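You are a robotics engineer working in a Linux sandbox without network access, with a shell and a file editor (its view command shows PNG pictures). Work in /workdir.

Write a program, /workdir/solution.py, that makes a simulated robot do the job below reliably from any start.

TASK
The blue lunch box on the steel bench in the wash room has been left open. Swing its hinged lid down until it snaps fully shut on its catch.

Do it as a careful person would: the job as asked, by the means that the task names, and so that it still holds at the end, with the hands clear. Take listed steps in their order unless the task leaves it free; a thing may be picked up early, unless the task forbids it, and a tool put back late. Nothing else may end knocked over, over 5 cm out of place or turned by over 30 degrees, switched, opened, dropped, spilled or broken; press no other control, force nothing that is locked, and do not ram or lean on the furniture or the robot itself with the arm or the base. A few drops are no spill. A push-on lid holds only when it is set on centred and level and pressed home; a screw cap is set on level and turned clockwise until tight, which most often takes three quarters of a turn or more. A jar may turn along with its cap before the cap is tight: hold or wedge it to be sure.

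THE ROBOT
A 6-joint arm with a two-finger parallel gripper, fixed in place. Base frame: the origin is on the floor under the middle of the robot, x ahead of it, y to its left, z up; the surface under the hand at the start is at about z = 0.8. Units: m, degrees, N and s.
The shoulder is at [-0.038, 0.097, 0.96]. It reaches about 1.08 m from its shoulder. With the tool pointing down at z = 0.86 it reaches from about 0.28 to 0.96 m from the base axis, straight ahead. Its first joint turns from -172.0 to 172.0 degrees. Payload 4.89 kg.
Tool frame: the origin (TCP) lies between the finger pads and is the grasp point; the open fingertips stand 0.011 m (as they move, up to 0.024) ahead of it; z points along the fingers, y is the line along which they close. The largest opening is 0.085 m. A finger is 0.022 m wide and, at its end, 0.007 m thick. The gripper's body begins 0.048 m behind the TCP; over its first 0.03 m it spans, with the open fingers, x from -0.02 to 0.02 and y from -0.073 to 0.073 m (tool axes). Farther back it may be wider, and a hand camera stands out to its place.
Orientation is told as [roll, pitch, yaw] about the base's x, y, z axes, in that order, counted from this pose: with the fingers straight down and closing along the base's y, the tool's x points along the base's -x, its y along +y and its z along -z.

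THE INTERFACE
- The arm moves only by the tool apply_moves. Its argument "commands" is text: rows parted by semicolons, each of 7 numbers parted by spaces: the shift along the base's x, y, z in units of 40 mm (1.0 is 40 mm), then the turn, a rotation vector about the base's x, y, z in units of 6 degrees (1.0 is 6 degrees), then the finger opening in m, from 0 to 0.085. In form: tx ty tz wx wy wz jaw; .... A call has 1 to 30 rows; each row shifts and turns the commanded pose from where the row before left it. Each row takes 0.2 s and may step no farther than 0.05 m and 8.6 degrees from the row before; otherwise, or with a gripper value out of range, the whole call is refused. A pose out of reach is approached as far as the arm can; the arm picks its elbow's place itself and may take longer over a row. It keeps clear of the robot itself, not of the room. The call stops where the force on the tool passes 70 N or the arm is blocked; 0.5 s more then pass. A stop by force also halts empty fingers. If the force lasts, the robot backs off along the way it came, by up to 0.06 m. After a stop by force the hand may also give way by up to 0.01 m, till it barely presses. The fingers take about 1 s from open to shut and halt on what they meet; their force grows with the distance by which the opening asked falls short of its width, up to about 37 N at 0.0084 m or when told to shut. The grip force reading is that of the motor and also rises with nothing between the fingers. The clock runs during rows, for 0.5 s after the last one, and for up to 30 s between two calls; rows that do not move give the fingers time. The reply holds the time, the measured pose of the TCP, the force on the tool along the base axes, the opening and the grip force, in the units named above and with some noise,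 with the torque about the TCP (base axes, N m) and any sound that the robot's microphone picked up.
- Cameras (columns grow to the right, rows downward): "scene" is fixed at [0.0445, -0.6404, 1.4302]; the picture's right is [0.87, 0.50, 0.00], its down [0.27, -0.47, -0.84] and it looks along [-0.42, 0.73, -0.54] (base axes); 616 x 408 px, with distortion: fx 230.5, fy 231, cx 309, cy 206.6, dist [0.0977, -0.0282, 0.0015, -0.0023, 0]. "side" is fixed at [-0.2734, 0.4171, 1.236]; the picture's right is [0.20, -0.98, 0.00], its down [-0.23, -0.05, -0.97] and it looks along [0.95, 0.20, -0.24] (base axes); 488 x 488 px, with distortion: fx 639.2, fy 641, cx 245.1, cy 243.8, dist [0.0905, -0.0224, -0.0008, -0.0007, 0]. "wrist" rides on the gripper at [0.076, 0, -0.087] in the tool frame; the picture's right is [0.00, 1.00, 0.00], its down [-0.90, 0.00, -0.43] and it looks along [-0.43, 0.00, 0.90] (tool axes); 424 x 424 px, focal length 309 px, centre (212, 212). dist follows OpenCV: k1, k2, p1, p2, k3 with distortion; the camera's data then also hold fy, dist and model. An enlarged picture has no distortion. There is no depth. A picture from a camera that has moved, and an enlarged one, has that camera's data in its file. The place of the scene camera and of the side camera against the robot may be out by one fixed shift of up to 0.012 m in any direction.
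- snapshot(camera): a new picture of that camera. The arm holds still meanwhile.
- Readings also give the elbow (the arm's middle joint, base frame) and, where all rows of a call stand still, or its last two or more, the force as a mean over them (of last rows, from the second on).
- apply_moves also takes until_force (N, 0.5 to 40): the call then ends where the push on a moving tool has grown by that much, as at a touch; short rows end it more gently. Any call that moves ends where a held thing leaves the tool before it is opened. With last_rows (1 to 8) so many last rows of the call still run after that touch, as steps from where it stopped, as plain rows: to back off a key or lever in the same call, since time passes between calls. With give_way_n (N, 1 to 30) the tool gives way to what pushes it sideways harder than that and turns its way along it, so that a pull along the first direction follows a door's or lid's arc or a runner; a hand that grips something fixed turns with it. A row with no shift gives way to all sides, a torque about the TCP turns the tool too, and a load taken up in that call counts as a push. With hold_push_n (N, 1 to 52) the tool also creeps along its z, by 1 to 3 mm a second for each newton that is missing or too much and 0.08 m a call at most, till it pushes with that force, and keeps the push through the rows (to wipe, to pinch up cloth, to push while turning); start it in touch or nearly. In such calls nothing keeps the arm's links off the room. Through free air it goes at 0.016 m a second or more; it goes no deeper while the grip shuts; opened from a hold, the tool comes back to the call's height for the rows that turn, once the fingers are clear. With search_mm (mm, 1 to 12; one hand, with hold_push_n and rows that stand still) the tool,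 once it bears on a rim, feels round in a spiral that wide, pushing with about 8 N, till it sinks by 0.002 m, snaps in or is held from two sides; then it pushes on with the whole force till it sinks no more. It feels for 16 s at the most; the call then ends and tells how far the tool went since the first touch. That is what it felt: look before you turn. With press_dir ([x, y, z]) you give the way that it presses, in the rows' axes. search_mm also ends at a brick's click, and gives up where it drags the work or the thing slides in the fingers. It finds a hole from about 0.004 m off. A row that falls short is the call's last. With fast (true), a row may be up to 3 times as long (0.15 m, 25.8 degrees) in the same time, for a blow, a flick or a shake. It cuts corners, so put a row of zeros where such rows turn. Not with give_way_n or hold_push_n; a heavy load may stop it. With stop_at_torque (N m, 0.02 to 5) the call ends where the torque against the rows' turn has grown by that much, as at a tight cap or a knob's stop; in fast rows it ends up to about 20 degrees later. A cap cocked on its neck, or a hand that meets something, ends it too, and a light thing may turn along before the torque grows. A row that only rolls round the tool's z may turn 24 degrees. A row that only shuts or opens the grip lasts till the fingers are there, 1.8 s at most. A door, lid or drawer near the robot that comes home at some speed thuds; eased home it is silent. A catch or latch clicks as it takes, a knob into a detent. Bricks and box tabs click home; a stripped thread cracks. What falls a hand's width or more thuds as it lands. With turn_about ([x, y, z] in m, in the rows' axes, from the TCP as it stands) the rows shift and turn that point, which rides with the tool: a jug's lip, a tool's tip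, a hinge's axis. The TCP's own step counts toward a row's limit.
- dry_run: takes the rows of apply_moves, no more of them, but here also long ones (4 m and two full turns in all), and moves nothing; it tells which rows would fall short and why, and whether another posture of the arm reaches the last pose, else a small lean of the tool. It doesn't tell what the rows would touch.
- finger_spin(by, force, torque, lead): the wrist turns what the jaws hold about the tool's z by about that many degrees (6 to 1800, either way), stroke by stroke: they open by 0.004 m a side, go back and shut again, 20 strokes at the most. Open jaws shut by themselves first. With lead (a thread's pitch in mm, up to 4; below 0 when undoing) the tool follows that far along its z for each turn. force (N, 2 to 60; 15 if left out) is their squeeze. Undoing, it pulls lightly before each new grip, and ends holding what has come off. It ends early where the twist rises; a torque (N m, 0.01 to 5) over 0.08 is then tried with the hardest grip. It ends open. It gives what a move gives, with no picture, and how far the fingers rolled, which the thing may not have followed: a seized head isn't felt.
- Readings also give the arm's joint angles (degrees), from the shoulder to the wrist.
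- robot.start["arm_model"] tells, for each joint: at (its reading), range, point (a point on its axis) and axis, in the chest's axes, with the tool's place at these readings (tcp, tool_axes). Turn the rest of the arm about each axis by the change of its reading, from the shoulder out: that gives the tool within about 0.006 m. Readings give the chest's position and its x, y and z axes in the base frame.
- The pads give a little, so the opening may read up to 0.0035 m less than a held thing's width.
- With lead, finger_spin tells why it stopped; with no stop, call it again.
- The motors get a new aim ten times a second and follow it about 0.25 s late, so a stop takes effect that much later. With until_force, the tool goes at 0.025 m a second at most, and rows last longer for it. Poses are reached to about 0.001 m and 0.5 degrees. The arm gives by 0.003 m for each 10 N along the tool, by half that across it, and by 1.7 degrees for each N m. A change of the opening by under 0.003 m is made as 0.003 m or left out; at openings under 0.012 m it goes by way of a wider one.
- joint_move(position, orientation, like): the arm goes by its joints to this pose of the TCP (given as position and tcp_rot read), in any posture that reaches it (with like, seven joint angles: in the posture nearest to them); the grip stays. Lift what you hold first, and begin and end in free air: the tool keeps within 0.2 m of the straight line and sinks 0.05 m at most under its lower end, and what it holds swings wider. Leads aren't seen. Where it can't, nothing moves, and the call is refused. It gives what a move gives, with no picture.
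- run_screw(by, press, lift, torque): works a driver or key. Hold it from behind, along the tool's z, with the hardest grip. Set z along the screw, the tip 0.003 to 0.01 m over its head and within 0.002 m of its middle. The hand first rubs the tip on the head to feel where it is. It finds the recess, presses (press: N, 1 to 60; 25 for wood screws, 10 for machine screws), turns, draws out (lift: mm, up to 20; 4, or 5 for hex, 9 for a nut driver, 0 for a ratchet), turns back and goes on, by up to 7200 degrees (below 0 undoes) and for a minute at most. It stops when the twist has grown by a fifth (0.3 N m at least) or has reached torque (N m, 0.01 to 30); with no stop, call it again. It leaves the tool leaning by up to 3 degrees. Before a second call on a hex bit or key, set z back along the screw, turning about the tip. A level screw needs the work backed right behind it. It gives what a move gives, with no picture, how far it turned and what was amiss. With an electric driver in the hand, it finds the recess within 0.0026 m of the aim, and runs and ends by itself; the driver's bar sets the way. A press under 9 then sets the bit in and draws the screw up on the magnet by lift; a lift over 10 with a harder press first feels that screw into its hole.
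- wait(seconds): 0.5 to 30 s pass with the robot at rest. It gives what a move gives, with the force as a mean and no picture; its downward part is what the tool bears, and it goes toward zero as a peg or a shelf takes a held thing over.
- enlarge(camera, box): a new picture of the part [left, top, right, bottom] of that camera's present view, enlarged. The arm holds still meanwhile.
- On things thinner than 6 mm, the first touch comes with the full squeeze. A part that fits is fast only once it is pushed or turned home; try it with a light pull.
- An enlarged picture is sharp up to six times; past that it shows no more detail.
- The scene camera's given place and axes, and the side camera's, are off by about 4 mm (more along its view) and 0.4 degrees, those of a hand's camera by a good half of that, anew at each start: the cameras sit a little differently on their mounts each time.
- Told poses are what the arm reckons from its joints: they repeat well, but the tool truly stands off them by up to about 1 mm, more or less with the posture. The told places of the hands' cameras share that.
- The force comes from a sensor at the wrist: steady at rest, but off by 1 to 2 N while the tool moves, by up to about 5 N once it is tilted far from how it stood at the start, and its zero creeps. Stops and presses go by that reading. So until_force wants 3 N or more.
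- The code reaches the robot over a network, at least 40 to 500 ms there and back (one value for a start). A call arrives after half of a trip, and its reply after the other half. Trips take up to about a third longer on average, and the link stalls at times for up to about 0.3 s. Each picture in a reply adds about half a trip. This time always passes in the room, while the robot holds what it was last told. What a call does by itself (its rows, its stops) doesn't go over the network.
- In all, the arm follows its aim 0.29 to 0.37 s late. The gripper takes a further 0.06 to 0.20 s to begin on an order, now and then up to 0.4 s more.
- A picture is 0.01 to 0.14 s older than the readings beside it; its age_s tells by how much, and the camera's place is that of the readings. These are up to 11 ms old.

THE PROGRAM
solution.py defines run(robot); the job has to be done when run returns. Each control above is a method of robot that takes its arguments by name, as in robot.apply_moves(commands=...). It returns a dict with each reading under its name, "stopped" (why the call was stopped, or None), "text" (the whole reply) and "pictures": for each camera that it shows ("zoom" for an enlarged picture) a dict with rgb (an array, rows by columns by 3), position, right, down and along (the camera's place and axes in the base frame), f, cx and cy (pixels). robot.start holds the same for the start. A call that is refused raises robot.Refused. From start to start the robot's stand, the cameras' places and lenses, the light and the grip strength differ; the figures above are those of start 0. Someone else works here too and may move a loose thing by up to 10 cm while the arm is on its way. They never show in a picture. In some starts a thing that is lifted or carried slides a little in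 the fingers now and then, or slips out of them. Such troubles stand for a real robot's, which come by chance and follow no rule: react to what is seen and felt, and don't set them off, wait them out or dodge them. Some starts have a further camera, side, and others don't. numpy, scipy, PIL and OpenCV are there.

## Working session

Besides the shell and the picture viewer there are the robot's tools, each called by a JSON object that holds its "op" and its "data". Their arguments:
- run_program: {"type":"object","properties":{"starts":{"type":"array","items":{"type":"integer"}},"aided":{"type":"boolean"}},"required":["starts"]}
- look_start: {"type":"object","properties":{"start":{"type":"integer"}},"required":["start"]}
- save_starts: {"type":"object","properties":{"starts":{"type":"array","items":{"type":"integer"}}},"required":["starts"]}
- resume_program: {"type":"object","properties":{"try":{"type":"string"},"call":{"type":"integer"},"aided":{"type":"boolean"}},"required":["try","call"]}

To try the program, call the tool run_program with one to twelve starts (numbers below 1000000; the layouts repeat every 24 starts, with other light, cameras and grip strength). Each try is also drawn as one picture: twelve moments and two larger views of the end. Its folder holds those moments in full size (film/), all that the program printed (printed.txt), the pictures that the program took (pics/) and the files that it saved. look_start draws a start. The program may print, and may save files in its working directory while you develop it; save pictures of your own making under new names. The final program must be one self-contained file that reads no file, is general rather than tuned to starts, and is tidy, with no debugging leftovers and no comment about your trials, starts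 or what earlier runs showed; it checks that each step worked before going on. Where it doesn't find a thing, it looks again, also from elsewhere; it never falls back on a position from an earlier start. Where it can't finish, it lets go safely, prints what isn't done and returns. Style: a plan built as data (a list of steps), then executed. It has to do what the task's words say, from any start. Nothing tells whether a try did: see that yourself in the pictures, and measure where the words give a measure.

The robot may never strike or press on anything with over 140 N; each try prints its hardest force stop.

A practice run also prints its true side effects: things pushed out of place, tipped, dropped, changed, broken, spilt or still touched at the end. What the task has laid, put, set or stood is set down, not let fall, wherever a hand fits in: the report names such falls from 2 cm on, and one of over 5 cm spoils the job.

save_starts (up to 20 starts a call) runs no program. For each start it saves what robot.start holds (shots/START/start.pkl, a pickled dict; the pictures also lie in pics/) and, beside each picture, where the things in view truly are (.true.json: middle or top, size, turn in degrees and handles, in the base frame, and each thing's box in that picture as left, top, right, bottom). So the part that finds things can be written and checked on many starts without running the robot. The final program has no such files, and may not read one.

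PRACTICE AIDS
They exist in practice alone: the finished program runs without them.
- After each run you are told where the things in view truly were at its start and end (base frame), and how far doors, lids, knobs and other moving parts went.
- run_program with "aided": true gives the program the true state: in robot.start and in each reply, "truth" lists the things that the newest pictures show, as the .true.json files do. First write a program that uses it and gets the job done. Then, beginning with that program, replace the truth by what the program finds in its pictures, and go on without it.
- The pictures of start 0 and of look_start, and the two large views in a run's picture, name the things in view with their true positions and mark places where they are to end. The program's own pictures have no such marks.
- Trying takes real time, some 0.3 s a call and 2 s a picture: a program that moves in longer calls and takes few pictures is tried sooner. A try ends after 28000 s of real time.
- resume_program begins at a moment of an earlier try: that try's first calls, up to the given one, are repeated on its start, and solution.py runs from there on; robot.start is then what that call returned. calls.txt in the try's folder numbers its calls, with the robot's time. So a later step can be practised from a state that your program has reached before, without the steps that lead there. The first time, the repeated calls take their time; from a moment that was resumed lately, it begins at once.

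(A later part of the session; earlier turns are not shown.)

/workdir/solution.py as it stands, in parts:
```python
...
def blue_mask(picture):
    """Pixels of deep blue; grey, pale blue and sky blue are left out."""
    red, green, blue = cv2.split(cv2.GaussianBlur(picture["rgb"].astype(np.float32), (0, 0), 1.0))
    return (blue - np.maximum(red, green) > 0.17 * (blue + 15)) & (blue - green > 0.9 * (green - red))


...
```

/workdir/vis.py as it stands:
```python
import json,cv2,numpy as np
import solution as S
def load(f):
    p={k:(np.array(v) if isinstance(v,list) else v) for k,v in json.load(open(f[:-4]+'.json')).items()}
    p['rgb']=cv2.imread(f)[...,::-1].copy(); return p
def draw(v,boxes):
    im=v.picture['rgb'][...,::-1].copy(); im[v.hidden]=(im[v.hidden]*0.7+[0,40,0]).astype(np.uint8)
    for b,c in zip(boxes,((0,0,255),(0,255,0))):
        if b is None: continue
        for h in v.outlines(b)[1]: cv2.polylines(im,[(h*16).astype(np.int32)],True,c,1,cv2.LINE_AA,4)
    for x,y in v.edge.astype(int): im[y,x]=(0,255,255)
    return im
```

View /workdir/runs/008_start1/film.png

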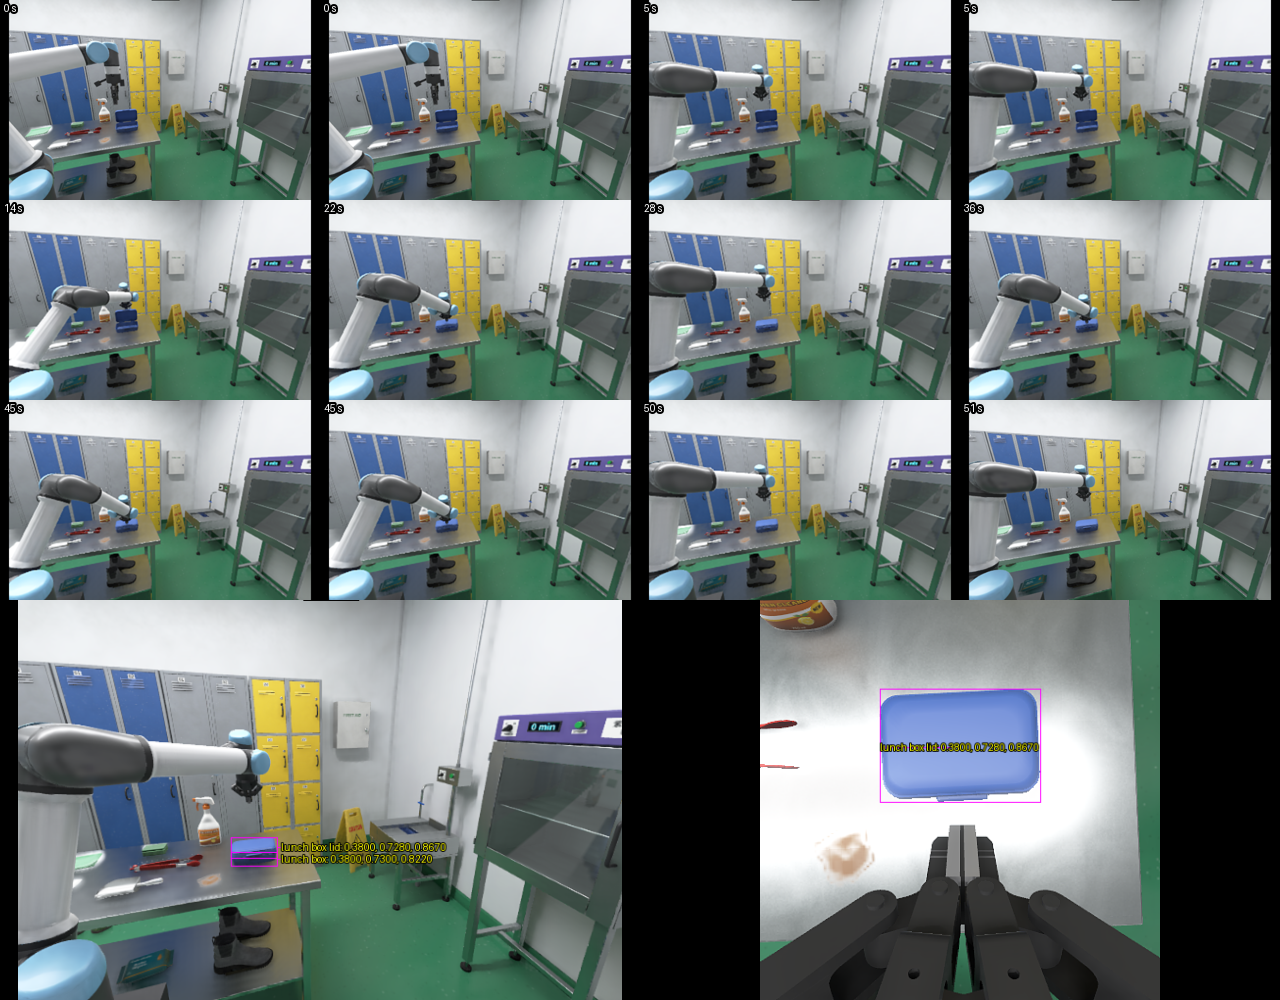

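{"op": "run_program", "data": {"starts": [3,4,5,6,7,8,9,10,11,12,13,14]}}

```text
start 3: the program ran to its end; ended at 41 s after 28 calls; force stops 0; side effects: none; picture: runs/009_start3/film.png
truly, at the start (base frame, m): lunch box lid middle [0.43, 0.754, 0.921], turned to 75.0 degrees (shut 0.0, open 105.0); flour scoop middle [-0.03, 0.54, 0.821], turned 0.0 degrees
truly, at the end (base frame, m): lunch box lid middle [0.43, 0.678, 0.867], turned to -0.0 degrees (shut 0.0, open 105.0); lunch box middle [0.43, 0.681, 0.822], turned 0.0 degrees; spray bottle trigger middle [0.163, 0.9, 1.025], turned to -0.0 degrees (shut 0.0, open 20.0)
truly, parts that move: lunch box lid turns from 0 (shut) to 105 (open) degrees: 75 at the start, -0 to 75 on the way, -0 at the end; spray bottle trigger turns from 0 (shut) to 20 (open) degrees: -0 at the start, -0 to -0 on the way, -0 at the end
   [ 0.0 [0.022  0.4533 1.1523] [0. 0. 0.] None [] ]
   [ 4.3 [0.4209 0.5836 1.1093] [-0.2  0.5  0.4] None [] ]
   [measured Box(x=0.4303321398023825, y=0.6838740371184767, z=0.8010926454751183, yaw=-0.16968623359510282, lid=74.70715739614104) 0.9652004755214525 ]
Done: find the lunch box.
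   [ 6.9 [0.4301 0.8004 1.0337] [-0.6  0.6  0.4] None [] ]
   [confirm moved 0.0032 overlap 0.971 area 4719]
   [ 11.2 [0.4301 0.8002 0.9536] [-0.4  1.2  0. ] None [] ]
   [confirm moved 0.0026 overlap 0.976 area 6254]
Done: reach behind the lid.
   [ 19.1 [0.432  0.6495 0.8986] [-0.8  0.9  0.2] None [] ]
Done: swing the lid down.
   [ 21.5 [0.4316 0.6497 1.1102] [0.3 0.6 0.6] None [] ]
   [ 22.7 [0.4188 0.5942 1.1087] [-0.3  0.6  0. ] None [] ]
   [measured Box(x=0.43062417689644233, y=0.6838628228963767, z=0.8010586485606702, yaw=-0.06710346403848907, lid=0.5355500794392017) 0.9741346519589198 ]
Done: see that the lid is down.
   [ 25.6 [0.4301 0.6426 0.8956] [0.3 0.5 0.3] None [] ]
   [confirm moved 0.0027 overlap 0.994 area 86943]
   [ 30.2 [0.43   0.6422 0.8816] [-0.1  2.6  2. ] stopped in row 19: the force on the tool changed by as much as was asked; the commanded pose now lies on the row's line, as far along as the tool got [] ]
   [ 31.8 [0.4303 0.6418 0.877 ] [-1.5 -0.3  6. ] None ['heard: click'] ]
   [ 32.9 [0.4301 0.6429 0.8889] [-0.3 -0.7  0.7] None [] ]
Done: press the lid onto its catch.
   [ 36.7 [0.4303 0.6427 0.8771] [-1.   0.1  1.1] stopped in row 16: the force on the tool changed by as much as was asked; the commanded pose now lies on the row's line, as far along as the tool got [] ]
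   [ 37.6 [0.4304 0.6425 0.8974] [0.1 0.3 0.4] None [] ]
Done: feel that the catch holds.
   [ 40.0 [0.4297 0.6421 1.1106] [-0.2  0.7  0.4] None [] ]
   [ 41.2 [0.42   0.595  1.1095] [-0.2  0.4  0.8] None [] ]
   [measured Box(x=0.43073070984864154, y=0.6839949170670939, z=0.7998158356008123, yaw=-0.06497790479691062, lid=-1.0995319873791818) 0.9747527760897188 ]
Done: draw back and see that the box is shut.
The lunch box is shut on its catch and the hand is clear.

start 4: the program ran to its end; ended at 45 s after 32 calls; force stops 0; side effects: none; picture: runs/009_start4/film.png
truly, at the start (base frame, m): lunch box lid middle [0.38, 0.804, 0.921], turned to 75.0 degrees (shut 0.0, open 105.0)
truly, at the end (base frame, m): lunch box lid middle [0.38, 0.728, 0.867], turned to -0.0 degrees (shut 0.0, open 105.0); lunch box middle [0.38, 0.731, 0.822], turned 0.0 degrees; spray bottle trigger middle [0.113, 0.95, 1.025], turned to -0.0 degrees (shut 0.0, open 20.0)
truly, parts that move: lunch box lid turns from 0 (shut) to 105 (open) degrees: 75 at the start, -0 to 75 on the way, -0 at the end; spray bottle trigger turns from 0 (shut) to 20 (open) degrees: -0 at the start, -0 to -0 on the way, -0 at the end
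   [ 0.0 [0.2724 0.3887 1.1698] [0. 0. 0.] None [] ]
   [ 4.2 [0.4154 0.6174 1.1098] [-0.8 -0.5 -0.5] None [] ]
   [measured Box(x=0.37944496553462836, y=0.732898664619283, z=0.8010918790650007, yaw=359.728014427498, lid=74.64748993957784) 0.9716618802117574 ]
   [ 6.1 [0.3752 0.6433 1.1099] [ 0.  -0.2 -0.4] None [] ]
   [measured Box(x=0.37947535936602594, y=0.73266325603909, z=0.8003318279591718, yaw=-0.19167090722017704, lid=74.90454059081732) 0.9683295228814512 ]
Done: find the lunch box.
   [ 8.8 [0.3803 0.8494 1.0326] [ 0.2 -0.6  0. ] None [] ]
   [confirm moved 0.0063 overlap 0.953 area 3673]
   [ 13.0 [0.3806 0.8493 0.9531] [ 0.3 -0.5  0.2] None [] ]
   [confirm moved 0.0078 overlap 0.965 area 4323]
Done: reach behind the lid.
   [ 21.0 [0.3799 0.6986 0.8974] [ 0.2 -0.3  0.5] None [] ]
Done: swing the lid down.
   [ 23.4 [0.3798 0.6982 1.11  ] [ 0.4  0.  -0.6] None [] ]
   [ 24.7 [0.3755 0.6431 1.1099] [-0.2 -0.1 -0.6] None [] ]
   [measured Box(x=0.37939148676618456, y=0.7321773704727542, z=0.8007059474258674, yaw=179.87378818967832, lid=0.5505870519110356) 0.9755378399038986 ]
Done: see that the lid is down.
   [ 27.8 [0.3789 0.69   0.8954] [-0.2 -0.2 -0.2] None [] ]
   [confirm moved 0.0041 overlap 0.993 area 90676]
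   [ 32.1 [0.3795 0.6895 0.8822] [ 0.  -0.1  1. ] stopped in row 17: the force on the tool changed by as much as was asked; the commanded pose now lies on the row's line, as far along as the tool got [] ]
   [ 33.6 [0.3794 0.6893 0.8811] [-0.1 -3.5 11.3] None [] ]
   [ 35.2 [0.3796 0.6887 0.8774] [-2.6 -7.2 17.5] None ['heard: click'] ]
   [ 36.2 [0.3796 0.6902 0.8896] [-0.3 -0.2 -0.2] None [] ]
Done: press the lid onto its catch.
   [ 40.3 [0.3798 0.6902 0.877 ] [0.1 0.  0.3] stopped in row 17: the force on the tool changed by as much as was asked; the commanded pose now lies on the row's line, as far along as the tool got [] ]
   [ 41.3 [0.3797 0.69   0.8969] [-0.1 -0.5 -0.8] None [] ]
Done: feel that the catch holds.
   [ 43.7 [0.3794 0.6897 1.1096] [-0.4 -1.  -1.1] None [] ]
   [ 45.1 [0.3752 0.6421 1.1103] [-0.5  0.4 -0.2] None [] ]
   [measured Box(x=0.37922227801912745, y=0.733026699947235, z=0.7995532579447796, yaw=-0.09542633111777299, lid=-1.113814898367488) 0.9754444444444444 ]
Done: draw back and see that the box is shut.
The lunch box is shut on its catch and the hand is clear.

start 5: the program ran to its end; ended at 40 s after 29 calls; force stops 0; side effects: none; picture: runs/009_start5/film.png
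truly, at the start (base frame, m): lunch box lid middle [0.43, 0.804, 0.921], turned to 75.0 degrees (shut 0.0, open 105.0)
truly, at the end (base frame, m): lunch box lid middle [0.43, 0.727, 0.867], turned to -0.0 degrees (shut 0.0, open 105.0); lunch box middle [0.43, 0.73, 0.822], turned 0.0 degrees; spray bottle trigger middle [0.163, 0.95, 1.025], turned to -0.0 degrees (shut 0.0, open 20.0)
truly, parts that move: lunch box lid turns from 0 (shut) to 105 (open) degrees: 75 at the start, -0 to 75 on the way, -0 at the end; spray bottle trigger turns from 0 (shut) to 20 (open) degrees: -0 at the start, -0 to -0 on the way, -0 at the end
   [ 0.0 [0.3086 0.4043 1.1956] [0. 0. 0.] None [] ]
   [ 3.8 [0.3976 0.6299 1.1099] [ 0.8 -0.3 -0.2] None [] ]
   [measured Box(x=0.42964841526900854, y=0.7325122961594419, z=0.802363527581903, yaw=-0.23640418498204374, lid=74.99540715366426) 0.9713983050847458 ]
Done: find the lunch box.
   [ 6.2 [0.4299 0.8488 1.0342] [ 0.4 -0.2 -0.7] None [] ]
   [confirm moved 0.0030 overlap 0.968 area 4781]
   [ 10.2 [0.43   0.8488 0.9539] [ 0.5 -0.3  0.1] None [] ]
   [confirm moved 0.0017 overlap 0.977 area 6544]
Done: reach behind the lid.
   [ 17.9 [0.4303 0.6985 0.9004] [ 0.6 -0.3  0.2] None [] ]
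Done: swing the lid down.
   [ 20.1 [0.43   0.6984 1.111 ] [ 0.7 -0.3 -0.8] None [] ]
   [ 21.2 [0.4212 0.6435 1.1093] [ 0.4 -0.1 -0.7] None [] ]
   [measured Box(x=0.4298965729480889, y=0.7324427001082107, z=0.8038165521183231, yaw=-0.23685052990976194, lid=0.2505364957247554) 0.9736054712545416 ]
Done: see that the lid is down.
   [ 23.9 [0.4303 0.6904 0.8973] [0.6 0.4 0. ] None [] ]
   [confirm moved 0.0030 overlap 0.994 area 87898]
   [ 28.7 [0.4298 0.6903 0.8821] [ 0.2 -0.2  0.8] stopped in row 20: the force on the tool changed by as much as was asked; the commanded pose now lies on the row's line, as far along as the tool got [] ]
   [ 30.1 [0.4296 0.6899 0.8808] [-0.8 -0.9 11.2] None [] ]
   [ 31.6 [0.4297 0.6889 0.877 ] [-2.4 -6.1 17.4] None ['heard: click'] ]
   [ 32.5 [0.4298 0.6902 0.8883] [ 0.9 -0.4 -0.6] None [] ]
Done: press the lid onto its catch.
   [ 36.1 [0.4292 0.6901 0.8767] [ 0.6 -0.1  0.4] stopped in row 16: the force on the tool changed by as much as was asked; the commanded pose now lies on the row's line, as far along as the tool got [] ]
   [ 37.0 [0.4296 0.6901 0.8965] [ 0.3 -0.3 -0.9] None [] ]
Done: feel that the catch holds.
   [ 39.3 [0.4295 0.6902 1.1105] [ 0.3  0.1 -0.4] None [] ]
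   [ 40.4 [0.4215 0.6427 1.1097] [ 0.2 -0.3 -0.1] None [] ]
   [measured Box(x=0.43005573971705097, y=0.7324736494425709, z=0.7995320432239954, yaw=179.82516262904923, lid=1.449993638417324) 0.9721469600086702 ]
Done: draw back and see that the box is shut.
The lunch box is shut on its catch and the hand is clear.

start 6: the program ran to its end; ended at 45 s after 29 calls; force stops 0; side effects: none; picture: runs/009_start6/film.png
truly, at the start (base frame, m): lunch box lid middle [0.43, 0.754, 0.921], turned to 75.0 degrees (shut 0.0, open 105.0); flour scoop middle [-0.03, 0.54, 0.821], turned 0.0 degrees
truly, at the end (base frame, m): lunch box lid middle [0.43, 0.678, 0.867], turned to -0.0 degrees (shut 0.0, open 105.0); lunch box middle [0.43, 0.681, 0.822], turned 0.0 degrees; spray bottle trigger middle [0.163, 0.9, 1.025], turned to -0.0 degrees (shut 0.0, open 20.0)
truly, parts that move: lunch box lid turns from 0 (shut) to 105 (open) degrees: 75 at the start, -0 to 75 on the way, -0 at the end; spray bottle trigger turns from 0 (shut) to 20 (open) degrees: -0 at the start, -0 to -0 on the way, -0 at the end
   [ 0.0 [-0.073   0.4703  1.1453] [0. 0. 0.] None [] ]
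   [ 4.8 [0.4046 0.5947 1.1103] [-3.   0.6 -0.2] None [] ]
   [measured Box(x=0.4295988719159626, y=0.6782322548715807, z=0.8038576046490823, yaw=0.3164546305246235, lid=75.05480575399433) 0.9689853459469486 ]
Done: find the lunch box.
   [ 7.7 [0.4282 0.7962 1.0357] [-2.8  0.6  1. ] None [] ]
   [confirm moved 0.0020 overlap 0.977 area 4878]
   [ 12.0 [0.4304 0.7945 0.9556] [-2.5  0.5  0.3] None [] ]
   [confirm moved 0.0014 overlap 0.975 area 6808]
Done: reach behind the lid.
   [ 20.1 [0.429  0.6442 0.9012] [-3.3  1.1  0. ] None [] ]
Done: swing the lid down.
   [ 22.3 [0.4288 0.6443 1.1105] [-2.7  0.2 -0.9] None [] ]
   [ 23.7 [0.4186 0.5884 1.1097] [-2.5  0.3 -0.1] None [] ]
   [measured Box(x=0.42939120124134883, y=0.6783840156797577, z=0.8039231213929453, yaw=180.23759769195374, lid=1.3607656089331466) 0.9720839071935586 ]
Done: see that the lid is down.
   [ 26.9 [0.4287 0.6369 0.8985] [-3.   0.6 -0.2] None [] ]
   [confirm moved 0.0014 overlap 0.995 area 86227]
   [ 32.2 [0.4289 0.6367 0.882 ] [-2.3  1.1  1.5] stopped in row 21: the force on the tool changed by as much as was asked; the commanded pose now lies on the row's line, as far along as the tool got [] ]
   [ 33.8 [0.429  0.6359 0.8783] [-3.9 -2.   8.6] None [] ]
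   [ 35.4 [0.4291 0.6362 0.8764] [-5.2 -0.9 22.8] None ['heard: click'] ]
   [ 36.4 [0.4288 0.6364 0.8883] [-2.6  0.8 -0.5] None [] ]
Done: press the lid onto its catch.
   [ 40.2 [0.4289 0.6368 0.8766] [-2.5  0.4 -0.1] stopped in row 16: the force on the tool changed by as much as was asked; the commanded pose now lies on the row's line, as far along as the tool got [] ]
   [ 41.2 [0.4288 0.6364 0.8963] [-2.4  0.7 -0.3] None [] ]
Done: feel that the catch holds.
   [ 43.6 [0.4291 0.6365 1.11  ] [-2.8  0.6 -0.1] None [] ]
   [ 45.0 [0.4172 0.5894 1.1106] [-2.9  0.8 -0.5] None [] ]
   [measured Box(x=0.4297674068815423, y=0.6789349489157818, z=0.8007265690129507, yaw=180.30546176098946, lid=1.6405905393390015) 0.9695710817372538 ]
Done: draw back and see that the box is shut.
The lunch box is shut on its catch and the hand is clear.

start 7: the program ran to its end; ended at 44 s after 29 calls; force stops 0; side effects: none; picture: runs/009_start7/film.png
truly, at the start (base frame, m): lunch box lid middle [0.38, 0.804, 0.921], turned to 75.0 degrees (shut 0.0, open 105.0); lunch box middle [0.38, 0.73, 0.821], turned 0.0 degrees
truly, at the end (base frame, m): lunch box lid middle [0.38, 0.728, 0.867], turned to -0.0 degrees (shut 0.0, open 105.0); lunch box middle [0.38, 0.731, 0.822], turned 0.0 degrees; spray bottle trigger middle [0.113, 0.95, 1.025], turned to -0.0 degrees (shut 0.0, open 20.0)
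truly, parts that move: lunch box lid turns from 0 (shut) to 105 (open) degrees: 75 at the start, -0 to 75 on the way, -0 at the end; spray bottle trigger turns from 0 (shut) to 20 (open) degrees: -0 at the start, -0 to -0 on the way, -0 at the end
   [ 0.0 [0.303  0.4907 1.149 ] [0. 0. 0.] None [] ]
   [ 4.0 [0.4011 0.627  1.1105] [ 1.  -0.8 -0.1] None [] ]
   [measured Box(x=0.37772842700707304, y=0.7296673530118996, z=0.8018424135796204, yaw=-0.018787799236154035, lid=74.64806062771922) 0.9691411307725507 ]
Done: find the lunch box.
   [ 7.5 [0.3788 0.8457 1.0344] [1.7 0.4 0.7] None [] ]
   [confirm moved 0.0042 overlap 0.970 area 3920]
   [ 11.6 [0.377  0.8455 0.9539] [ 1.5 -0.1  0.9] None [] ]
   [confirm moved 0.0037 overlap 0.969 area 5292]
Done: reach behind the lid.
   [ 20.4 [0.3768 0.6958 0.8994] [0.9 0.4 0.7] None [] ]
Done: swing the lid down.
   [ 22.8 [0.377  0.6963 1.1106] [1.2 0.1 0.4] None [] ]
   [ 24.0 [0.3734 0.6395 1.1095] [1.4 1.1 0.4] None [] ]
   [measured Box(x=0.37747506019158883, y=0.7293231908221685, z=0.8015547283587153, yaw=180.15883578939264, lid=0.5485073088450071) 0.9723831699788813 ]
Done: see that the lid is down.
   [ 26.9 [0.3785 0.6873 0.8959] [0.9 0.6 0.5] None [] ]
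   [confirm moved 0.0032 overlap 0.993 area 89286]
   [ 31.4 [0.3785 0.6871 0.8819] [0.9 0.8 2.6] stopped in row 19: the force on the tool changed by as much as was asked; the commanded pose now lies on the row's line, as far along as the tool got [] ]
   [ 33.0 [0.3786 0.6868 0.8804] [-0.3 -0.9 10. ] None [] ]
   [ 34.5 [0.3787 0.6868 0.8765] [ 0.8 -3.  19.7] None ['heard: click'] ]
   [ 35.5 [0.3778 0.6874 0.8876] [ 1.8  0.5 -0.6] None [] ]
Done: press the lid onto its catch.
   [ 38.9 [0.3781 0.6876 0.8771] [1.4 0.6 1.5] stopped in row 14: the force on the tool changed by as much as was asked; the commanded pose now lies on the row's line, as far along as the tool got [] ]
   [ 39.9 [0.3779 0.6873 0.8972] [ 1.3 -0.1  0.2] None [] ]
Done: feel that the catch holds.
   [ 42.2 [0.378  0.6874 1.1107] [1.3 0.2 0.2] None [] ]
   [ 43.5 [0.3739 0.6396 1.1094] [0.9 0.8 0.2] None [] ]
   [measured Box(x=0.3776248540810334, y=0.7305277785347775, z=0.7981260595344933, yaw=180.19275553908943, lid=1.107218130362159) 0.9700903861955629 ]
Done: draw back and see that the box is shut.
The lunch box is shut on its catch and the hand is clear.

start 8: the program ran to its end; ended at 73 s after 69 calls; force stops 0; side effects: none; picture: runs/009_start8/film.png
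truly, at the start (base frame, m): lunch box lid middle [0.43, 0.804, 0.921], turned to 75.0 degrees (shut 0.0, open 105.0)
truly, at the end (base frame, m): lunch box lid middle [0.43, 0.728, 0.87], turned to 2.6 degrees (shut 0.0, open 105.0); lunch box middle [0.43, 0.73, 0.822], turned 0.0 degrees; spray bottle trigger middle [0.163, 0.95, 1.025], turned to -0.0 degrees (shut 0.0, open 20.0); spray bottle middle [0.2, 0.95, 0.935], turned 0.0 degrees
truly, parts that move: lunch box lid turns from 0 (shut) to 105 (open) degrees: 75 at the start, 2.6 to 75 on the way, 2.6 at the end; spray bottle trigger turns from 0 (shut) to 20 (open) degrees: -0 at the start, -0 to -0 on the way, -0 at the end
  0.5  0.8] None [] ]
   [measured Box(x=0.4260334065709899, y=0.7320929135499669, z=0.8017772322660076, yaw=179.8619436666852, lid=4.581251635996719) 0.9684887123745819 ]
Done: find the lunch box.
   [ 45.1 [0.4265 0.6896 0.9042] [-1.5  0.6  0.5] None [] ]
   [confirm moved 0.0035 overlap 0.463 area 42088]
Failed to press the lid onto its catch: the box is not where it was measured.
   [ 47.4 [0.4265 0.6899 1.11  ] [-1.2 -0.1  0.3] None [] ]
   [ 48.6 [0.4178 0.642  1.1094] [-1.4  0.4  0.9] None [] ]
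   [measured Box(x=0.42578890390683233, y=0.731255119059443, z=0.8067957357493187, yaw=359.9094681832066, lid=1.0310133093675862) 0.9711936311737286 ]
Done: find the lunch box.
   [ 51.4 [0.4253 0.6897 0.9017] [-1.4  0.2  0.6] None [] ]
   [confirm moved 0.0076 overlap 0.493 area 46940]
Failed to press the lid onto its catch: the box is not where it was measured.
   [ 53.7 [0.4252 0.6898 1.1101] [-1.3  0.7 -0.1] None [] ]
   [ 54.9 [0.4178 0.6417 1.1105] [-1.4  0.3 -0.1] None [] ]
   [measured Box(x=0.42603618114018077, y=0.7314153969452585, z=0.8057104994755843, yaw=179.87453042867187, lid=1.4928820357222365) 0.9684526000315474 ]
Done: find the lunch box.
   [ 57.7 [0.4263 0.6893 0.9013] [-1.6 -0.1  1.6] None [] ]
   [confirm moved 0.0066 overlap 0.499 area 47423]
Failed to press the lid onto its catch: the box is not where it was measured.
   [ 60.0 [0.4256 0.6894 1.1109] [-1.7  0.1  0.8] None [] ]
   [ 61.1 [0.4182 0.6418 1.11  ] [-1.5  0.9  0.2] None [] ]
   [measured Box(x=0.4259152189412367, y=0.7319697366034217, z=0.8016073165608038, yaw=179.93052055386738, lid=4.585757702850224) 0.9732114717932556 ]
Done: find the lunch box.
   [ 64.0 [0.4258 0.6896 0.9035] [-1.6  0.8  0.7] None [] ]
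   [confirm moved 0.0044 overlap 0.491 area 45368]
Failed to press the lid onto its catch: the box is not where it was measured.
   [ 66.2 [0.4258 0.6898 1.1096] [-1.5  0.1  0.8] None [] ]
   [ 67.6 [0.4179 0.6423 1.1104] [-1.2  0.2  1. ] None [] ]
   [measured Box(x=0.4259715276870283, y=0.7322292362568458, z=0.8013693176768878, yaw=179.91445972126525, lid=4.595812063060789) 0.9728303877604854 ]
Done: find the lunch box.
   [ 70.6 [0.4259 0.6898 0.9032] [-1.   0.4  0.6] None [] ]
   [confirm moved 0.0039 overlap 0.500 area 45467]
Failed to press the lid onto its catch: the box is not where it was measured.
   [ 72.8 [0.4256 0.69   1.1103] [-1.1 -0.3  0.8] None [] ]
Not done: press the lid onto its catch; feel that the catch holds; draw back and see that the box is shut.

start 9: the program ran to its end; ended at 42 s after 31 calls; force stops 0; side effects: none; picture: runs/009_start9/film.png
truly, at the start (base frame, m): lunch box lid middle [0.43, 0.754, 0.921], turned to 75.0 degrees (shut 0.0, open 105.0); lunch box middle [0.43, 0.68, 0.821], turned 0.0 degrees
truly, at the end (base frame, m): lunch box lid middle [0.43, 0.678, 0.867], turned to -0.0 degrees (shut 0.0, open 105.0); lunch box middle [0.43, 0.68, 0.822], turned 0.0 degrees; spray bottle trigger middle [0.163, 0.9, 1.025], turned to -0.0 degrees (shut 0.0, open 20.0)
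truly, parts that move: lunch box lid turns from 0 (shut) to 105 (open) degrees: 75 at the start, -0 to 75 on the way, -0 at the end; spray bottle trigger turns from 0 (shut) to 20 (open) degrees: -0 at the start, -0 to -0 on the way, -0 at the end
   [ 0.0 [0.3237 0.458  1.1462] [0. 0. 0.] None [] ]
   [ 3.9 [0.4748 0.6051 1.1104] [-0.2 -0.9  0. ] None [] ]
   [measured Box(x=0.4362375600258839, y=0.6772418350100416, z=0.8011747877001734, yaw=360.03806230502624, lid=75.22005439245696) 0.9719255053011953 ]
   [ 5.5 [0.4237 0.5883 1.1093] [ 1.  -0.5  0.2] None [] ]
   [measured Box(x=0.4357803533290832, y=0.6762093223080312, z=0.8014079375438196, yaw=0.15114063958768653, lid=75.3010811945984) 0.969440353460972 ]
Done: find the lunch box.
   [ 8.0 [0.4353 0.794  1.0341] [ 0.4 -0.9 -0.4] None [] ]
   [confirm moved 0.0019 overlap 0.973 area 5075]
   [ 12.2 [0.4359 0.7941 0.9542] [ 0.3 -1.   0.1] None [] ]
   [confirm moved 0.0017 overlap 0.976 area 6619]
Done: reach behind the lid.
   [ 20.1 [0.4355 0.6424 0.8989] [ 0.9 -0.5  0.6] None [] ]
Done: swing the lid down.
   [ 22.4 [0.4351 0.6428 1.1101] [ 0.2 -0.8 -0.3] None [] ]
   [ 23.6 [0.4241 0.5871 1.1104] [ 0.8 -0.5 -0.3] None [] ]
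   [measured Box(x=0.43570154815674517, y=0.6764019936888813, z=0.8019334714290395, yaw=180.04285877857885, lid=1.2376082002364936) 0.9739309522519105 ]
Done: see that the lid is down.
   [ 26.5 [0.4349 0.6334 0.8975] [ 0.1 -1.   0. ] None [] ]
   [confirm moved 0.0021 overlap 0.994 area 87120]
   [ 31.2 [0.4352 0.6339 0.882 ] [ 0.5 -0.3  1.8] stopped in row 20: the force on the tool changed by as much as was asked; the commanded pose now lies on the row's line, as far along as the tool got [] ]
   [ 32.7 [0.4352 0.6332 0.8769] [-0.9 -3.4  6.5] None ['heard: click'] ]
   [ 33.7 [0.4352 0.6338 0.8889] [ 0.4 -0.7 -0.6] None [] ]
Done: press the lid onto its catch.
   [ 37.2 [0.4353 0.634  0.8771] [ 0.4 -0.4  0.5] stopped in row 15: the force on the tool changed by as much as was asked; the commanded pose now lies on the row's line, as far along as the tool got [] ]
   [ 38.1 [0.4352 0.634  0.8972] [ 0.5 -0.8 -0.3] None [] ]
Done: feel that the catch holds.
   [ 40.5 [0.4353 0.6341 1.1101] [ 0.4 -0.7 -0.8] None [] ]
   [ 41.6 [0.424  0.5868 1.1098] [ 0.6 -0.4 -0.1] None [] ]
   [measured Box(x=0.4359285495552095, y=0.6764838021170242, z=0.799535259821902, yaw=180.063247564938, lid=1.2871351716424229) 0.9760541100747286 ]
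Done: draw back and see that the box is shut.
The lunch box is shut on its catch and the hand is clear.

start 10: the program ran to its end; ended at 52 s after 31 calls; force stops 0; side effects: none; picture: runs/009_start10/film.png
truly, at the start (base frame, m): lunch box lid middle [0.38, 0.804, 0.921], turned to 75.0 degrees (shut 0.0, open 105.0); flour scoop middle [-0.08, 0.59, 0.821], turned 0.0 degrees
truly, at the end (base frame, m): lunch box lid middle [0.38, 0.728, 0.867], turned to -0.0 degrees (shut 0.0, open 105.0); lunch box middle [0.38, 0.73, 0.822], turned 0.0 degrees; spray bottle trigger middle [0.113, 0.95, 1.025], turned to -0.0 degrees (shut 0.0, open 20.0)
truly, parts that move: lunch box lid turns from 0 (shut) to 105 (open) degrees: 75 at the start, -0 to 75 on the way, -0 at the end; spray bottle trigger turns from 0 (shut) to 20 (open) degrees: -0 at the start, -0 to -0 on the way, -0 at the end
   [ 0.0 [-0.0252  0.4735  1.1503] [0. 0. 0.] None [] ]
   [ 5.5 [0.3691 0.5884 1.1104] [-1.4  1.  -1.4] None [] ]
   [measured Box(x=0.380189299038275, y=0.7263043612361104, z=0.8020382681226405, yaw=-0.334810090467319, lid=74.62707303834266) 0.9738821138211382 ]
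   [ 8.3 [0.3756 0.6365 1.1095] [-0.7  1.3 -0.7] None [] ]
   [measured Box(x=0.37986451050764675, y=0.7274427755365557, z=0.80000279756013, yaw=-0.3702234974764954, lid=75.23878073253586) 0.9702583025830258 ]
Done: find the lunch box.
   [ 11.8 [0.3807 0.8444 1.032 ] [-0.4  0.9 -1.6] None [] ]
   [confirm moved 0.0029 overlap 0.969 area 3956]
   [ 16.7 [0.3808 0.8447 0.9523] [-0.3  1.3 -0.7] None [] ]
   [confirm moved 0.0022 overlap 0.969 area 5658]
Done: reach behind the lid.
   [ 25.3 [0.3804 0.6934 0.8981] [-0.7  1.5 -1. ] None [] ]
Done: swing the lid down.
   [ 28.0 [0.3805 0.6936 1.1102] [-1.2  1.6 -1.3] None [] ]
   [ 29.9 [0.3755 0.637  1.1097] [-1.1  1.3 -1.1] None [] ]
   [measured Box(x=0.3797109078835495, y=0.7277667433147722, z=0.8009860511625557, yaw=179.60618744736567, lid=0.48194886240429646) 0.9758204738100413 ]
Done: see that the lid is down.
   [ 33.7 [0.3791 0.6865 0.895 ] [-0.8  1.5 -1. ] None [] ]
   [confirm moved 0.0028 overlap 0.995 area 88727]
   [ 38.6 [0.3794 0.6864 0.8827] [-0.2  2.4  0.2] stopped in row 17: the force on the tool changed by as much as was asked; the commanded pose now lies on the row's line, as far along as the tool got [] ]
   [ 40.5 [0.3794 0.6856 0.8782] [-1.2 -2.4  8.2] None ['heard: click'] ]
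   [ 41.8 [0.3788 0.6864 0.8887] [-0.6  1.7 -2. ] None [] ]
Done: press the lid onto its catch.
   [ 45.9 [0.3791 0.6868 0.877 ] [-0.1  2.  -0.8] stopped in row 16: the force on the tool changed by as much as was asked; the commanded pose now lies on the row's line, as far along as the tool got [] ]
   [ 47.1 [0.379  0.6863 0.8968] [-0.8  1.3 -1.8] None [] ]
Done: feel that the catch holds.
   [ 49.7 [0.3792 0.6863 1.1105] [-0.7  1.7 -1.7] None [] ]
   [ 51.6 [0.3755 0.638  1.109 ] [-1.   1.8 -1.5] None [] ]
   [measured Box(x=0.3801826607087233, y=0.727736805427864, z=0.8004180087802394, yaw=-0.3674347339927941, lid=-1.1088421214094348) 0.9726934442377148 ]
Done: draw back and see that the box is shut.
The lunch box is shut on its catch and the hand is clear.

start 11: the program ran to its end; ended at 62 s after 45 calls; force stops 0; side effects: none; picture: runs/009_start11/film.png
truly, at the start (base frame, m): lunch box lid middle [0.43, 0.804, 0.921], turned to 75.0 degrees (shut 0.0, open 105.0)
truly, at the end (base frame, m): lunch box lid middle [0.43, 0.728, 0.867], turned to -0.0 degrees (shut 0.0, open 105.0); lunch box middle [0.43, 0.73, 0.822], turned 0.0 degrees; spray bottle trigger middle [0.163, 0.95, 1.025], turned to -0.0 degrees (shut 0.0, open 20.0)
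truly, parts that move: lunch box lid turns from 0 (shut) to 105 (open) degrees: 75 at the start, -0 to 75 on the way, -0 at the end; spray bottle trigger turns from 0 (shut) to 20 (open) degrees: -0 at the start, -0 to -0 on the way, -0 at the end
6947 0.8978] [ 0.1  0.  -0.6] None [] ]
Done: swing the lid down.
   [ 24.8 [0.4308 0.6949 1.1095] [ 0.1 -0.4 -0.4] None [] ]
   [ 26.3 [0.4215 0.6398 1.1093] [ 0.1  0.  -0.5] None [] ]
   [measured Box(x=0.4298939632046245, y=0.7297220134866969, z=0.802522382902509, yaw=0.11109684927895168, lid=0.8586949137659918) 0.9757916351453583 ]
Done: see that the lid is down.
   [ 29.5 [0.4292 0.6879 0.8974] [ 0.4 -0.6 -0.3] None [] ]
   [confirm moved 0.0052 overlap 0.528 area 46237]
Failed to press the lid onto its catch: the box is not where it was measured.
   [ 32.2 [0.4297 0.6882 1.111 ] [-0.3 -0.3 -0.7] None [] ]
   [ 33.7 [0.4213 0.6403 1.1092] [-0.2 -0.4 -0.4] None [] ]
   [measured Box(x=0.430003900932263, y=0.7299669032661511, z=0.8009978266561142, yaw=180.10809294995332, lid=1.2899389295821475) 0.9732913522610065 ]
Done: find the lunch box.
   [ 37.0 [0.4303 0.6874 0.8969] [-0.2 -0.6 -0.4] None [] ]
   [confirm moved 0.0035 overlap 0.331 area 29493]
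Failed to press the lid onto its catch: the box is not where it was measured.
   [ 39.7 [0.43   0.6881 1.1099] [-0.3 -0.7 -0.2] None [] ]
   [ 41.1 [0.4218 0.6401 1.1095] [ 0.  -0.8 -0.1] None [] ]
   [measured Box(x=0.43015069013484636, y=0.7298743739221973, z=0.801105203590762, yaw=180.0078410493615, lid=1.027080058505198) 0.9735991379310345 ]
Done: find the lunch box.
   [ 44.4 [0.43   0.6881 0.8962] [ 0.8 -1.  -0.2] None [] ]
   [confirm moved 0.0013 overlap 0.993 area 85671]
   [ 49.4 [0.43   0.6881 0.8806] [-0.1  0.8  1.6] stopped in row 20: the force on the tool changed by as much as was asked; the commanded pose now lies on the row's line, as far along as the tool got [] ]
   [ 51.1 [0.43   0.6873 0.8756] [-0.1 -2.1  6.8] None ['heard: click'] ]
   [ 52.2 [0.4296 0.688  0.8878] [ 0.1 -0.5 -0.4] None [] ]
Done: press the lid onto its catch.
   [ 56.0 [0.43   0.6882 0.8758] [ 0.8 -0.2  0.7] stopped in row 16: the force on the tool changed by as much as was asked; the commanded pose now lies on the row's line, as far along as the tool got [] ]
   [ 57.2 [0.4298 0.6878 0.8958] [-0.2 -0.3 -0.9] None [] ]
Done: feel that the catch holds.
   [ 59.7 [0.4302 0.6884 1.1107] [-0.4 -0.7 -0.7] None [] ]
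   [ 61.1 [0.4209 0.6396 1.1091] [ 0.6 -0.7 -0.4] None [] ]
   [measured Box(x=0.42997591675901514, y=0.7306593742575671, z=0.792243825940326, yaw=180.05848240527368, lid=5.418967282452694) 0.9735400460173113 ]
Done: draw back and see that the box is shut.
The lunch box is shut on its catch and the hand is clear.

start 12: the program ran to its end; ended at 43 s after 29 calls; force stops 0; side effects: none; picture: runs/009_start12/film.png
truly, at the start (base frame, m): lunch box lid middle [0.43, 0.804, 0.921], turned to 75.0 degrees (shut 0.0, open 105.0); flour scoop middle [-0.03, 0.59, 0.821], turned 0.0 degrees; tongs middle [0.056, 0.765, 0.815], turned 0.0 degrees; hand towel middle [-0.33, 0.631, 0.803], its own corners [[-0.406, 0.519, 0.801], [-0.4, 0.518, 0.803], [-0.402, 0.527, 0.805], [-0.404, 0.528, 0.807]], 27% lying open
truly, at the end (base frame, m): lunch box lid middle [0.43, 0.727, 0.867], turned to -0.0 degrees (shut 0.0, open 105.0); lunch box middle [0.43, 0.73, 0.822], turned 0.0 degrees; spray bottle trigger middle [0.163, 0.95, 1.025], turned to -0.0 degrees (shut 0.0, open 20.0)
truly, parts that move: lunch box lid turns from 0 (shut) to 105 (open) degrees: 75 at the start, -0 to 75 on the way, -0 at the end; spray bottle trigger turns from 0 (shut) to 20 (open) degrees: -0 at the start, -0 to -0 on the way, -0 at the end
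   [ 0.0 [-0.0928  0.5527  1.1177] [0. 0. 0.] None [] ]
   [ 4.0 [0.4    0.6573 1.1102] [-0.4  0.  -0.8] None [] ]
   [measured Box(x=0.42968368853359074, y=0.7303760425482948, z=0.8037378809980815, yaw=0.06351006215211458, lid=75.11742657503619) 0.972885032537961 ]
Done: find the lunch box.
   [ 6.6 [0.4286 0.8473 1.0354] [-0.1 -0.1 -0.3] None [] ]
   [confirm moved 0.0025 overlap 0.978 area 4761]
   [ 10.7 [0.4307 0.8476 0.9556] [ 0.2  0.3 -0.1] None [] ]
   [confirm moved 0.0021 overlap 0.972 area 5714]
Done: reach behind the lid.
   [ 18.6 [0.4299 0.6965 0.9021] [0.2 0.6 0. ] None [] ]
Done: swing the lid down.
   [ 20.6 [0.4298 0.6964 1.1092] [-0.2  0.5 -0.4] None [] ]
   [ 21.8 [0.4211 0.6405 1.1106] [-0.8  0.7 -0.5] None [] ]
   [measured Box(x=0.4292697044799259, y=0.7301093353636424, z=0.7996295408505509, yaw=180.05917688532494, lid=4.67500808874763) 0.9729541931690631 ]
Done: see that the lid is down.
   [ 24.7 [0.4291 0.6889 0.9011] [ 0.   0.2 -0.2] None [] ]
   [confirm moved 0.0028 overlap 0.994 area 84602]
   [ 30.4 [0.4297 0.6889 0.8823] [-0.3  0.6  1.5] stopped in row 24: the force on the tool changed by as much as was asked; the commanded pose now lies on the row's line, as far along as the tool got [] ]
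   [ 31.9 [0.4296 0.6884 0.8803] [-1.2 -0.1 11.4] None [] ]
   [ 33.4 [0.4296 0.6877 0.8765] [-1.9 -2.9 21.5] None ['heard: click'] ]
   [ 34.3 [0.4295 0.6888 0.8881] [-0.4  0.1 -0.4] None [] ]
Done: press the lid onto its catch.
   [ 37.9 [0.4293 0.689  0.8769] [-0.1  0.6  0.1] stopped in row 15: the force on the tool changed by as much as was asked; the commanded pose now lies on the row's line, as far along as the tool got [] ]
   [ 38.8 [0.4294 0.6889 0.8967] [-0.4  0.9 -0.1] None [] ]
Done: feel that the catch holds.
   [ 41.1 [0.4291 0.6888 1.1107] [0.2 0.5 0. ] None [] ]
   [ 42.3 [0.4211 0.6401 1.1092] [ 0.3  0.7 -0.6] None [] ]
   [measured Box(x=0.42973874570808845, y=0.7300877848024164, z=0.8006987838156217, yaw=180.06392993402963, lid=1.9877112544030904) 0.9693451744061631 ]
Done: draw back and see that the box is shut.
The lunch box is shut on its catch and the hand is clear.

start 13: the program ran to its end; ended at 45 s after 32 calls; force stops 0; side effects: none; picture: runs/009_start13/film.png
truly, at the start (base frame, m): lunch box lid middle [0.43, 0.804, 0.921], turned to 75.0 degrees (shut 0.0, open 105.0)
truly, at the end (base frame, m): lunch box lid middle [0.43, 0.727, 0.867], turned to -0.0 degrees (shut 0.0, open 105.0); lunch box middle [0.43, 0.73, 0.822], turned 0.0 degrees
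truly, parts that move: lunch box lid turns from 0 (shut) to 105 (open) degrees: 75 at the start, -0 to 75 on the way, -0 at the end
   [ 0.0 [0.3267 0.3618 1.1657] [0. 0. 0.] None [] ]
   [ 4.3 [0.4474 0.5942 1.1102] [-1.3 -0.9  0.8] None [] ]
   [measured Box(x=0.4296124518049622, y=0.7292106047595526, z=0.8043732058841304, yaw=-0.26802459011107305, lid=74.72510439906371) 0.9669505404520145 ]
   [ 6.2 [0.4218 0.6398 1.1095] [-0.6 -0.3  0.3] None [] ]
   [measured Box(x=0.4294611212283419, y=0.7297280079970996, z=0.8034072422589785, yaw=-0.21067582498342677, lid=74.9431245676328) 0.9670904467853251 ]
Done: find the lunch box.
   [ 9.1 [0.4293 0.8468 1.0359] [-1.4 -0.5  0.6] None [] ]
   [confirm moved 0.0034 overlap 0.963 area 4210]
   [ 13.3 [0.4293 0.8466 0.9559] [-0.9 -0.5  0.7] None [] ]
   [confirm moved 0.0026 overlap 0.966 area 5583]
Done: reach behind the lid.
   [ 21.3 [0.4304 0.6952 0.901 ] [-0.8 -0.2  1.1] None [] ]
Done: swing the lid down.
   [ 23.4 [0.4301 0.6948 1.111 ] [-1.4 -0.5  0.4] None [] ]
   [ 24.8 [0.4209 0.6409 1.1094] [-0.9  0.   0.4] None [] ]
   [measured Box(x=0.4297641154792915, y=0.729774207405686, z=0.8032645887756076, yaw=-0.053194236119054064, lid=1.0474230837140046) 0.9723364485981308 ]
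Done: see that the lid is down.
   [ 28.0 [0.4297 0.6884 0.898 ] [-1.3 -0.5  1.5] None [] ]
   [confirm moved 0.0026 overlap 0.995 area 87841]
   [ 32.9 [0.43   0.6884 0.8829] [-1.1  0.3  2.6] stopped in row 20: the force on the tool changed by as much as was asked; the commanded pose now lies on the row's line, as far along as the tool got [] ]
   [ 34.5 [0.43   0.6879 0.8816] [-2.1 -0.7 10.8] None [] ]
   [ 36.1 [0.4299 0.6868 0.8771] [-3.3 -4.  20.7] None ['heard: click'] ]
   [ 37.0 [0.4299 0.6879 0.8893] [-1.  -0.3  0. ] None [] ]
Done: press the lid onto its catch.
   [ 40.6 [0.4298 0.6881 0.8775] [-1.   0.   1.3] stopped in row 15: the force on the tool changed by as much as was asked; the commanded pose now lies on the row's line, as far along as the tool got [] ]
   [ 41.5 [0.4298 0.688  0.898 ] [-1.4  0.1  0.4] None [] ]
Done: feel that the catch holds.
   [ 43.9 [0.4294 0.6876 1.1101] [-0.8 -0.3  0.2] None [] ]
   [ 45.2 [0.4215 0.6407 1.1102] [-1.3 -0.4  0.5] None [] ]
   [measured Box(x=0.42962201886257023, y=0.7303663564006927, z=0.7951771782312925, yaw=179.97229608214218, lid=4.892346619995936) 0.9712702981589094 ]
Done: draw back and see that the box is shut.
The lunch box is shut on its catch and the hand is clear.

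start 14: the program ran to its end; ended at 46 s after 30 calls; force stops 0; side effects: none; picture: runs/009_start14/film.png
truly, at the start (base frame, m): lunch box lid middle [0.43, 0.804, 0.921], turned to 75.0 degrees (shut 0.0, open 105.0); flour scoop middle [-0.03, 0.59, 0.821], turned 0.0 degrees; tongs middle [0.056, 0.765, 0.815], turned 0.0 degrees
truly, at the end (base frame, m): lunch box lid middle [0.43, 0.728, 0.867], turned to -0.0 degrees (shut 0.0, open 105.0); lunch box middle [0.43, 0.731, 0.822], turned 0.0 degrees; spray bottle trigger middle [0.163, 0.95, 1.025], turned to -0.0 degrees (shut 0.0, open 20.0)
truly, parts that move: lunch box lid turns from 0 (shut) to 105 (open) degrees: 75 at the start, -0 to 75 on the way, -0 at the end; spray bottle trigger turns from 0 (shut) to 20 (open) degrees: -0 at the start, -0 to -0 on the way, -0 at the end
   [ 0.0 [6.0000e-04 5.1570e-01 1.0969e+00] [0. 0. 0.] None [] ]
   [ 2.2 [6.000e-04 5.155e-01 1.110e+00] [ 0.2  0.1 -0.2] None [] ]
   [ 5.9 [0.4407 0.6314 1.1093] [-1.3  0.5  1.1] None [] ]
   [measured Box(x=0.43323076538898536, y=0.7308214188575, z=0.8005926033164013, yaw=0.027018560705357353, lid=74.9350617758459) 0.9696565642005117 ]
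Done: find the lunch box.
   [ 9.4 [0.4334 0.8467 1.0337] [-1.   0.7  0.6] None [] ]
   [confirm moved 0.0036 overlap 0.969 area 4196]
   [ 14.6 [0.4329 0.8491 0.9528] [-1.3  0.3  1.4] None [] ]
   [confirm moved 0.0029 overlap 0.964 area 5111]
Done: reach behind the lid.
   [ 22.6 [0.4337 0.6968 0.8987] [-1.2 -0.1  1.3] None [] ]
Done: swing the lid down.
   [ 25.0 [0.4334 0.6963 1.1101] [-0.5  0.6  0.9] None [] ]
   [ 26.2 [0.4248 0.6417 1.1107] [-1.3  0.3  1.3] None [] ]
   [measured Box(x=0.43262320223967343, y=0.7307702012272783, z=0.8017445996530174, yaw=-0.09447010020348724, lid=0.09680930311532102) 0.9705930403528835 ]
Done: see that the lid is down.
   [ 29.4 [0.4314 0.6887 0.8945] [-1.1  0.2  1.2] None [] ]
   [confirm moved 0.0028 overlap 0.995 area 89232]
   [ 33.5 [0.4312 0.6887 0.8826] [-1.   0.5  2.3] stopped in row 16: the force on the tool changed by as much as was asked; the commanded pose now lies on the row's line, as far along as the tool got [] ]
   [ 35.1 [0.4316 0.6882 0.8807] [-2.1  0.1 10.4] None [] ]
   [ 36.6 [0.4318 0.6881 0.8768] [-3.4 -4.1 20.6] None ['heard: click'] ]
   [ 37.5 [0.4315 0.689  0.8886] [-0.7  0.7  0.6] None [] ]
Done: press the lid onto its catch.
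   [ 41.4 [0.4317 0.6891 0.8773] [-1.1  0.7  1.6] stopped in row 16: the force on the tool changed by as much as was asked; the commanded pose now lies on the row's line, as far along as the tool got [] ]
   [ 42.3 [0.4317 0.6892 0.898 ] [-1.4  0.1  0.6] None [] ]
Done: feel that the catch holds.
   [ 44.6 [0.4312 0.6881 1.1098] [-1.   0.6  1. ] None [] ]
   [ 45.9 [0.4247 0.6418 1.1098] [-1.3  0.9  0.8] None [] ]
   [measured Box(x=0.43315769420006767, y=0.7313221520129233, z=0.8009630099045715, yaw=-0.007318282311011238, lid=-1.2573058149326655) 0.9731206534937631 ]
Done: draw back and see that the box is shut.
The lunch box is shut on its catch and the hand is clear.
```

```bash
cd /workdir; python3 - <<'E'
from vis import *
import glob
ims=[]
for run,idx in (('009_start8',(-1,-2)),('009_start11',(6,8))):
    F=sorted(glob.glob(f'runs/{run}/pics/*wrist.png'))
    for i in idx:
        p=load(F[i]); im=cv2.GaussianBlur(p['rgb'].astype(np.float32),(0,0),1); b=(im[...,2]-im[...,:2].max(2))/(im[...,2]+15)
        print(F[i],[im[y,212].round().tolist() for y in (20,80,120,160,200)])
        ims.append(np.vstack([p['rgb'][...,::-1],cv2.applyColorMap(np.clip(b*512,0,255).astype(np.uint8),cv2.COLORMAP_JET),np.dstack([S.blue_mask(p)*255]*3).astype(np.uint8)]))
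cv2.imwrite('tmp/t.png',np.hstack(ims))
E
```

```text
runs/009_start8/pics/079_wrist.png [[187.0, 193.0, 184.0], [143.0, 185.0, 245.0], [165.0, 203.0, 246.0], [182.0, 215.0, 248.0], [188.0, 216.0, 248.0]]
runs/009_start8/pics/075_wrist.png [[115.0, 117.0, 111.0], [151.0, 157.0, 151.0], [103.0, 129.0, 190.0], [117.0, 139.0, 194.0], [87.0, 115.0, 176.0]]
runs/009_start11/pics/022_wrist.png [[114.0, 126.0, 127.0], [152.0, 168.0, 173.0], [102.0, 136.0, 210.0], [115.0, 147.0, 215.0], [83.0, 118.0, 194.0]]
runs/009_start11/pics/030_wrist.png [[128.0, 140.0, 141.0], [166.0, 183.0, 189.0], [112.0, 150.0, 232.0], [127.0, 162.0, 237.0], [99.0, 137.0, 219.0]]
```

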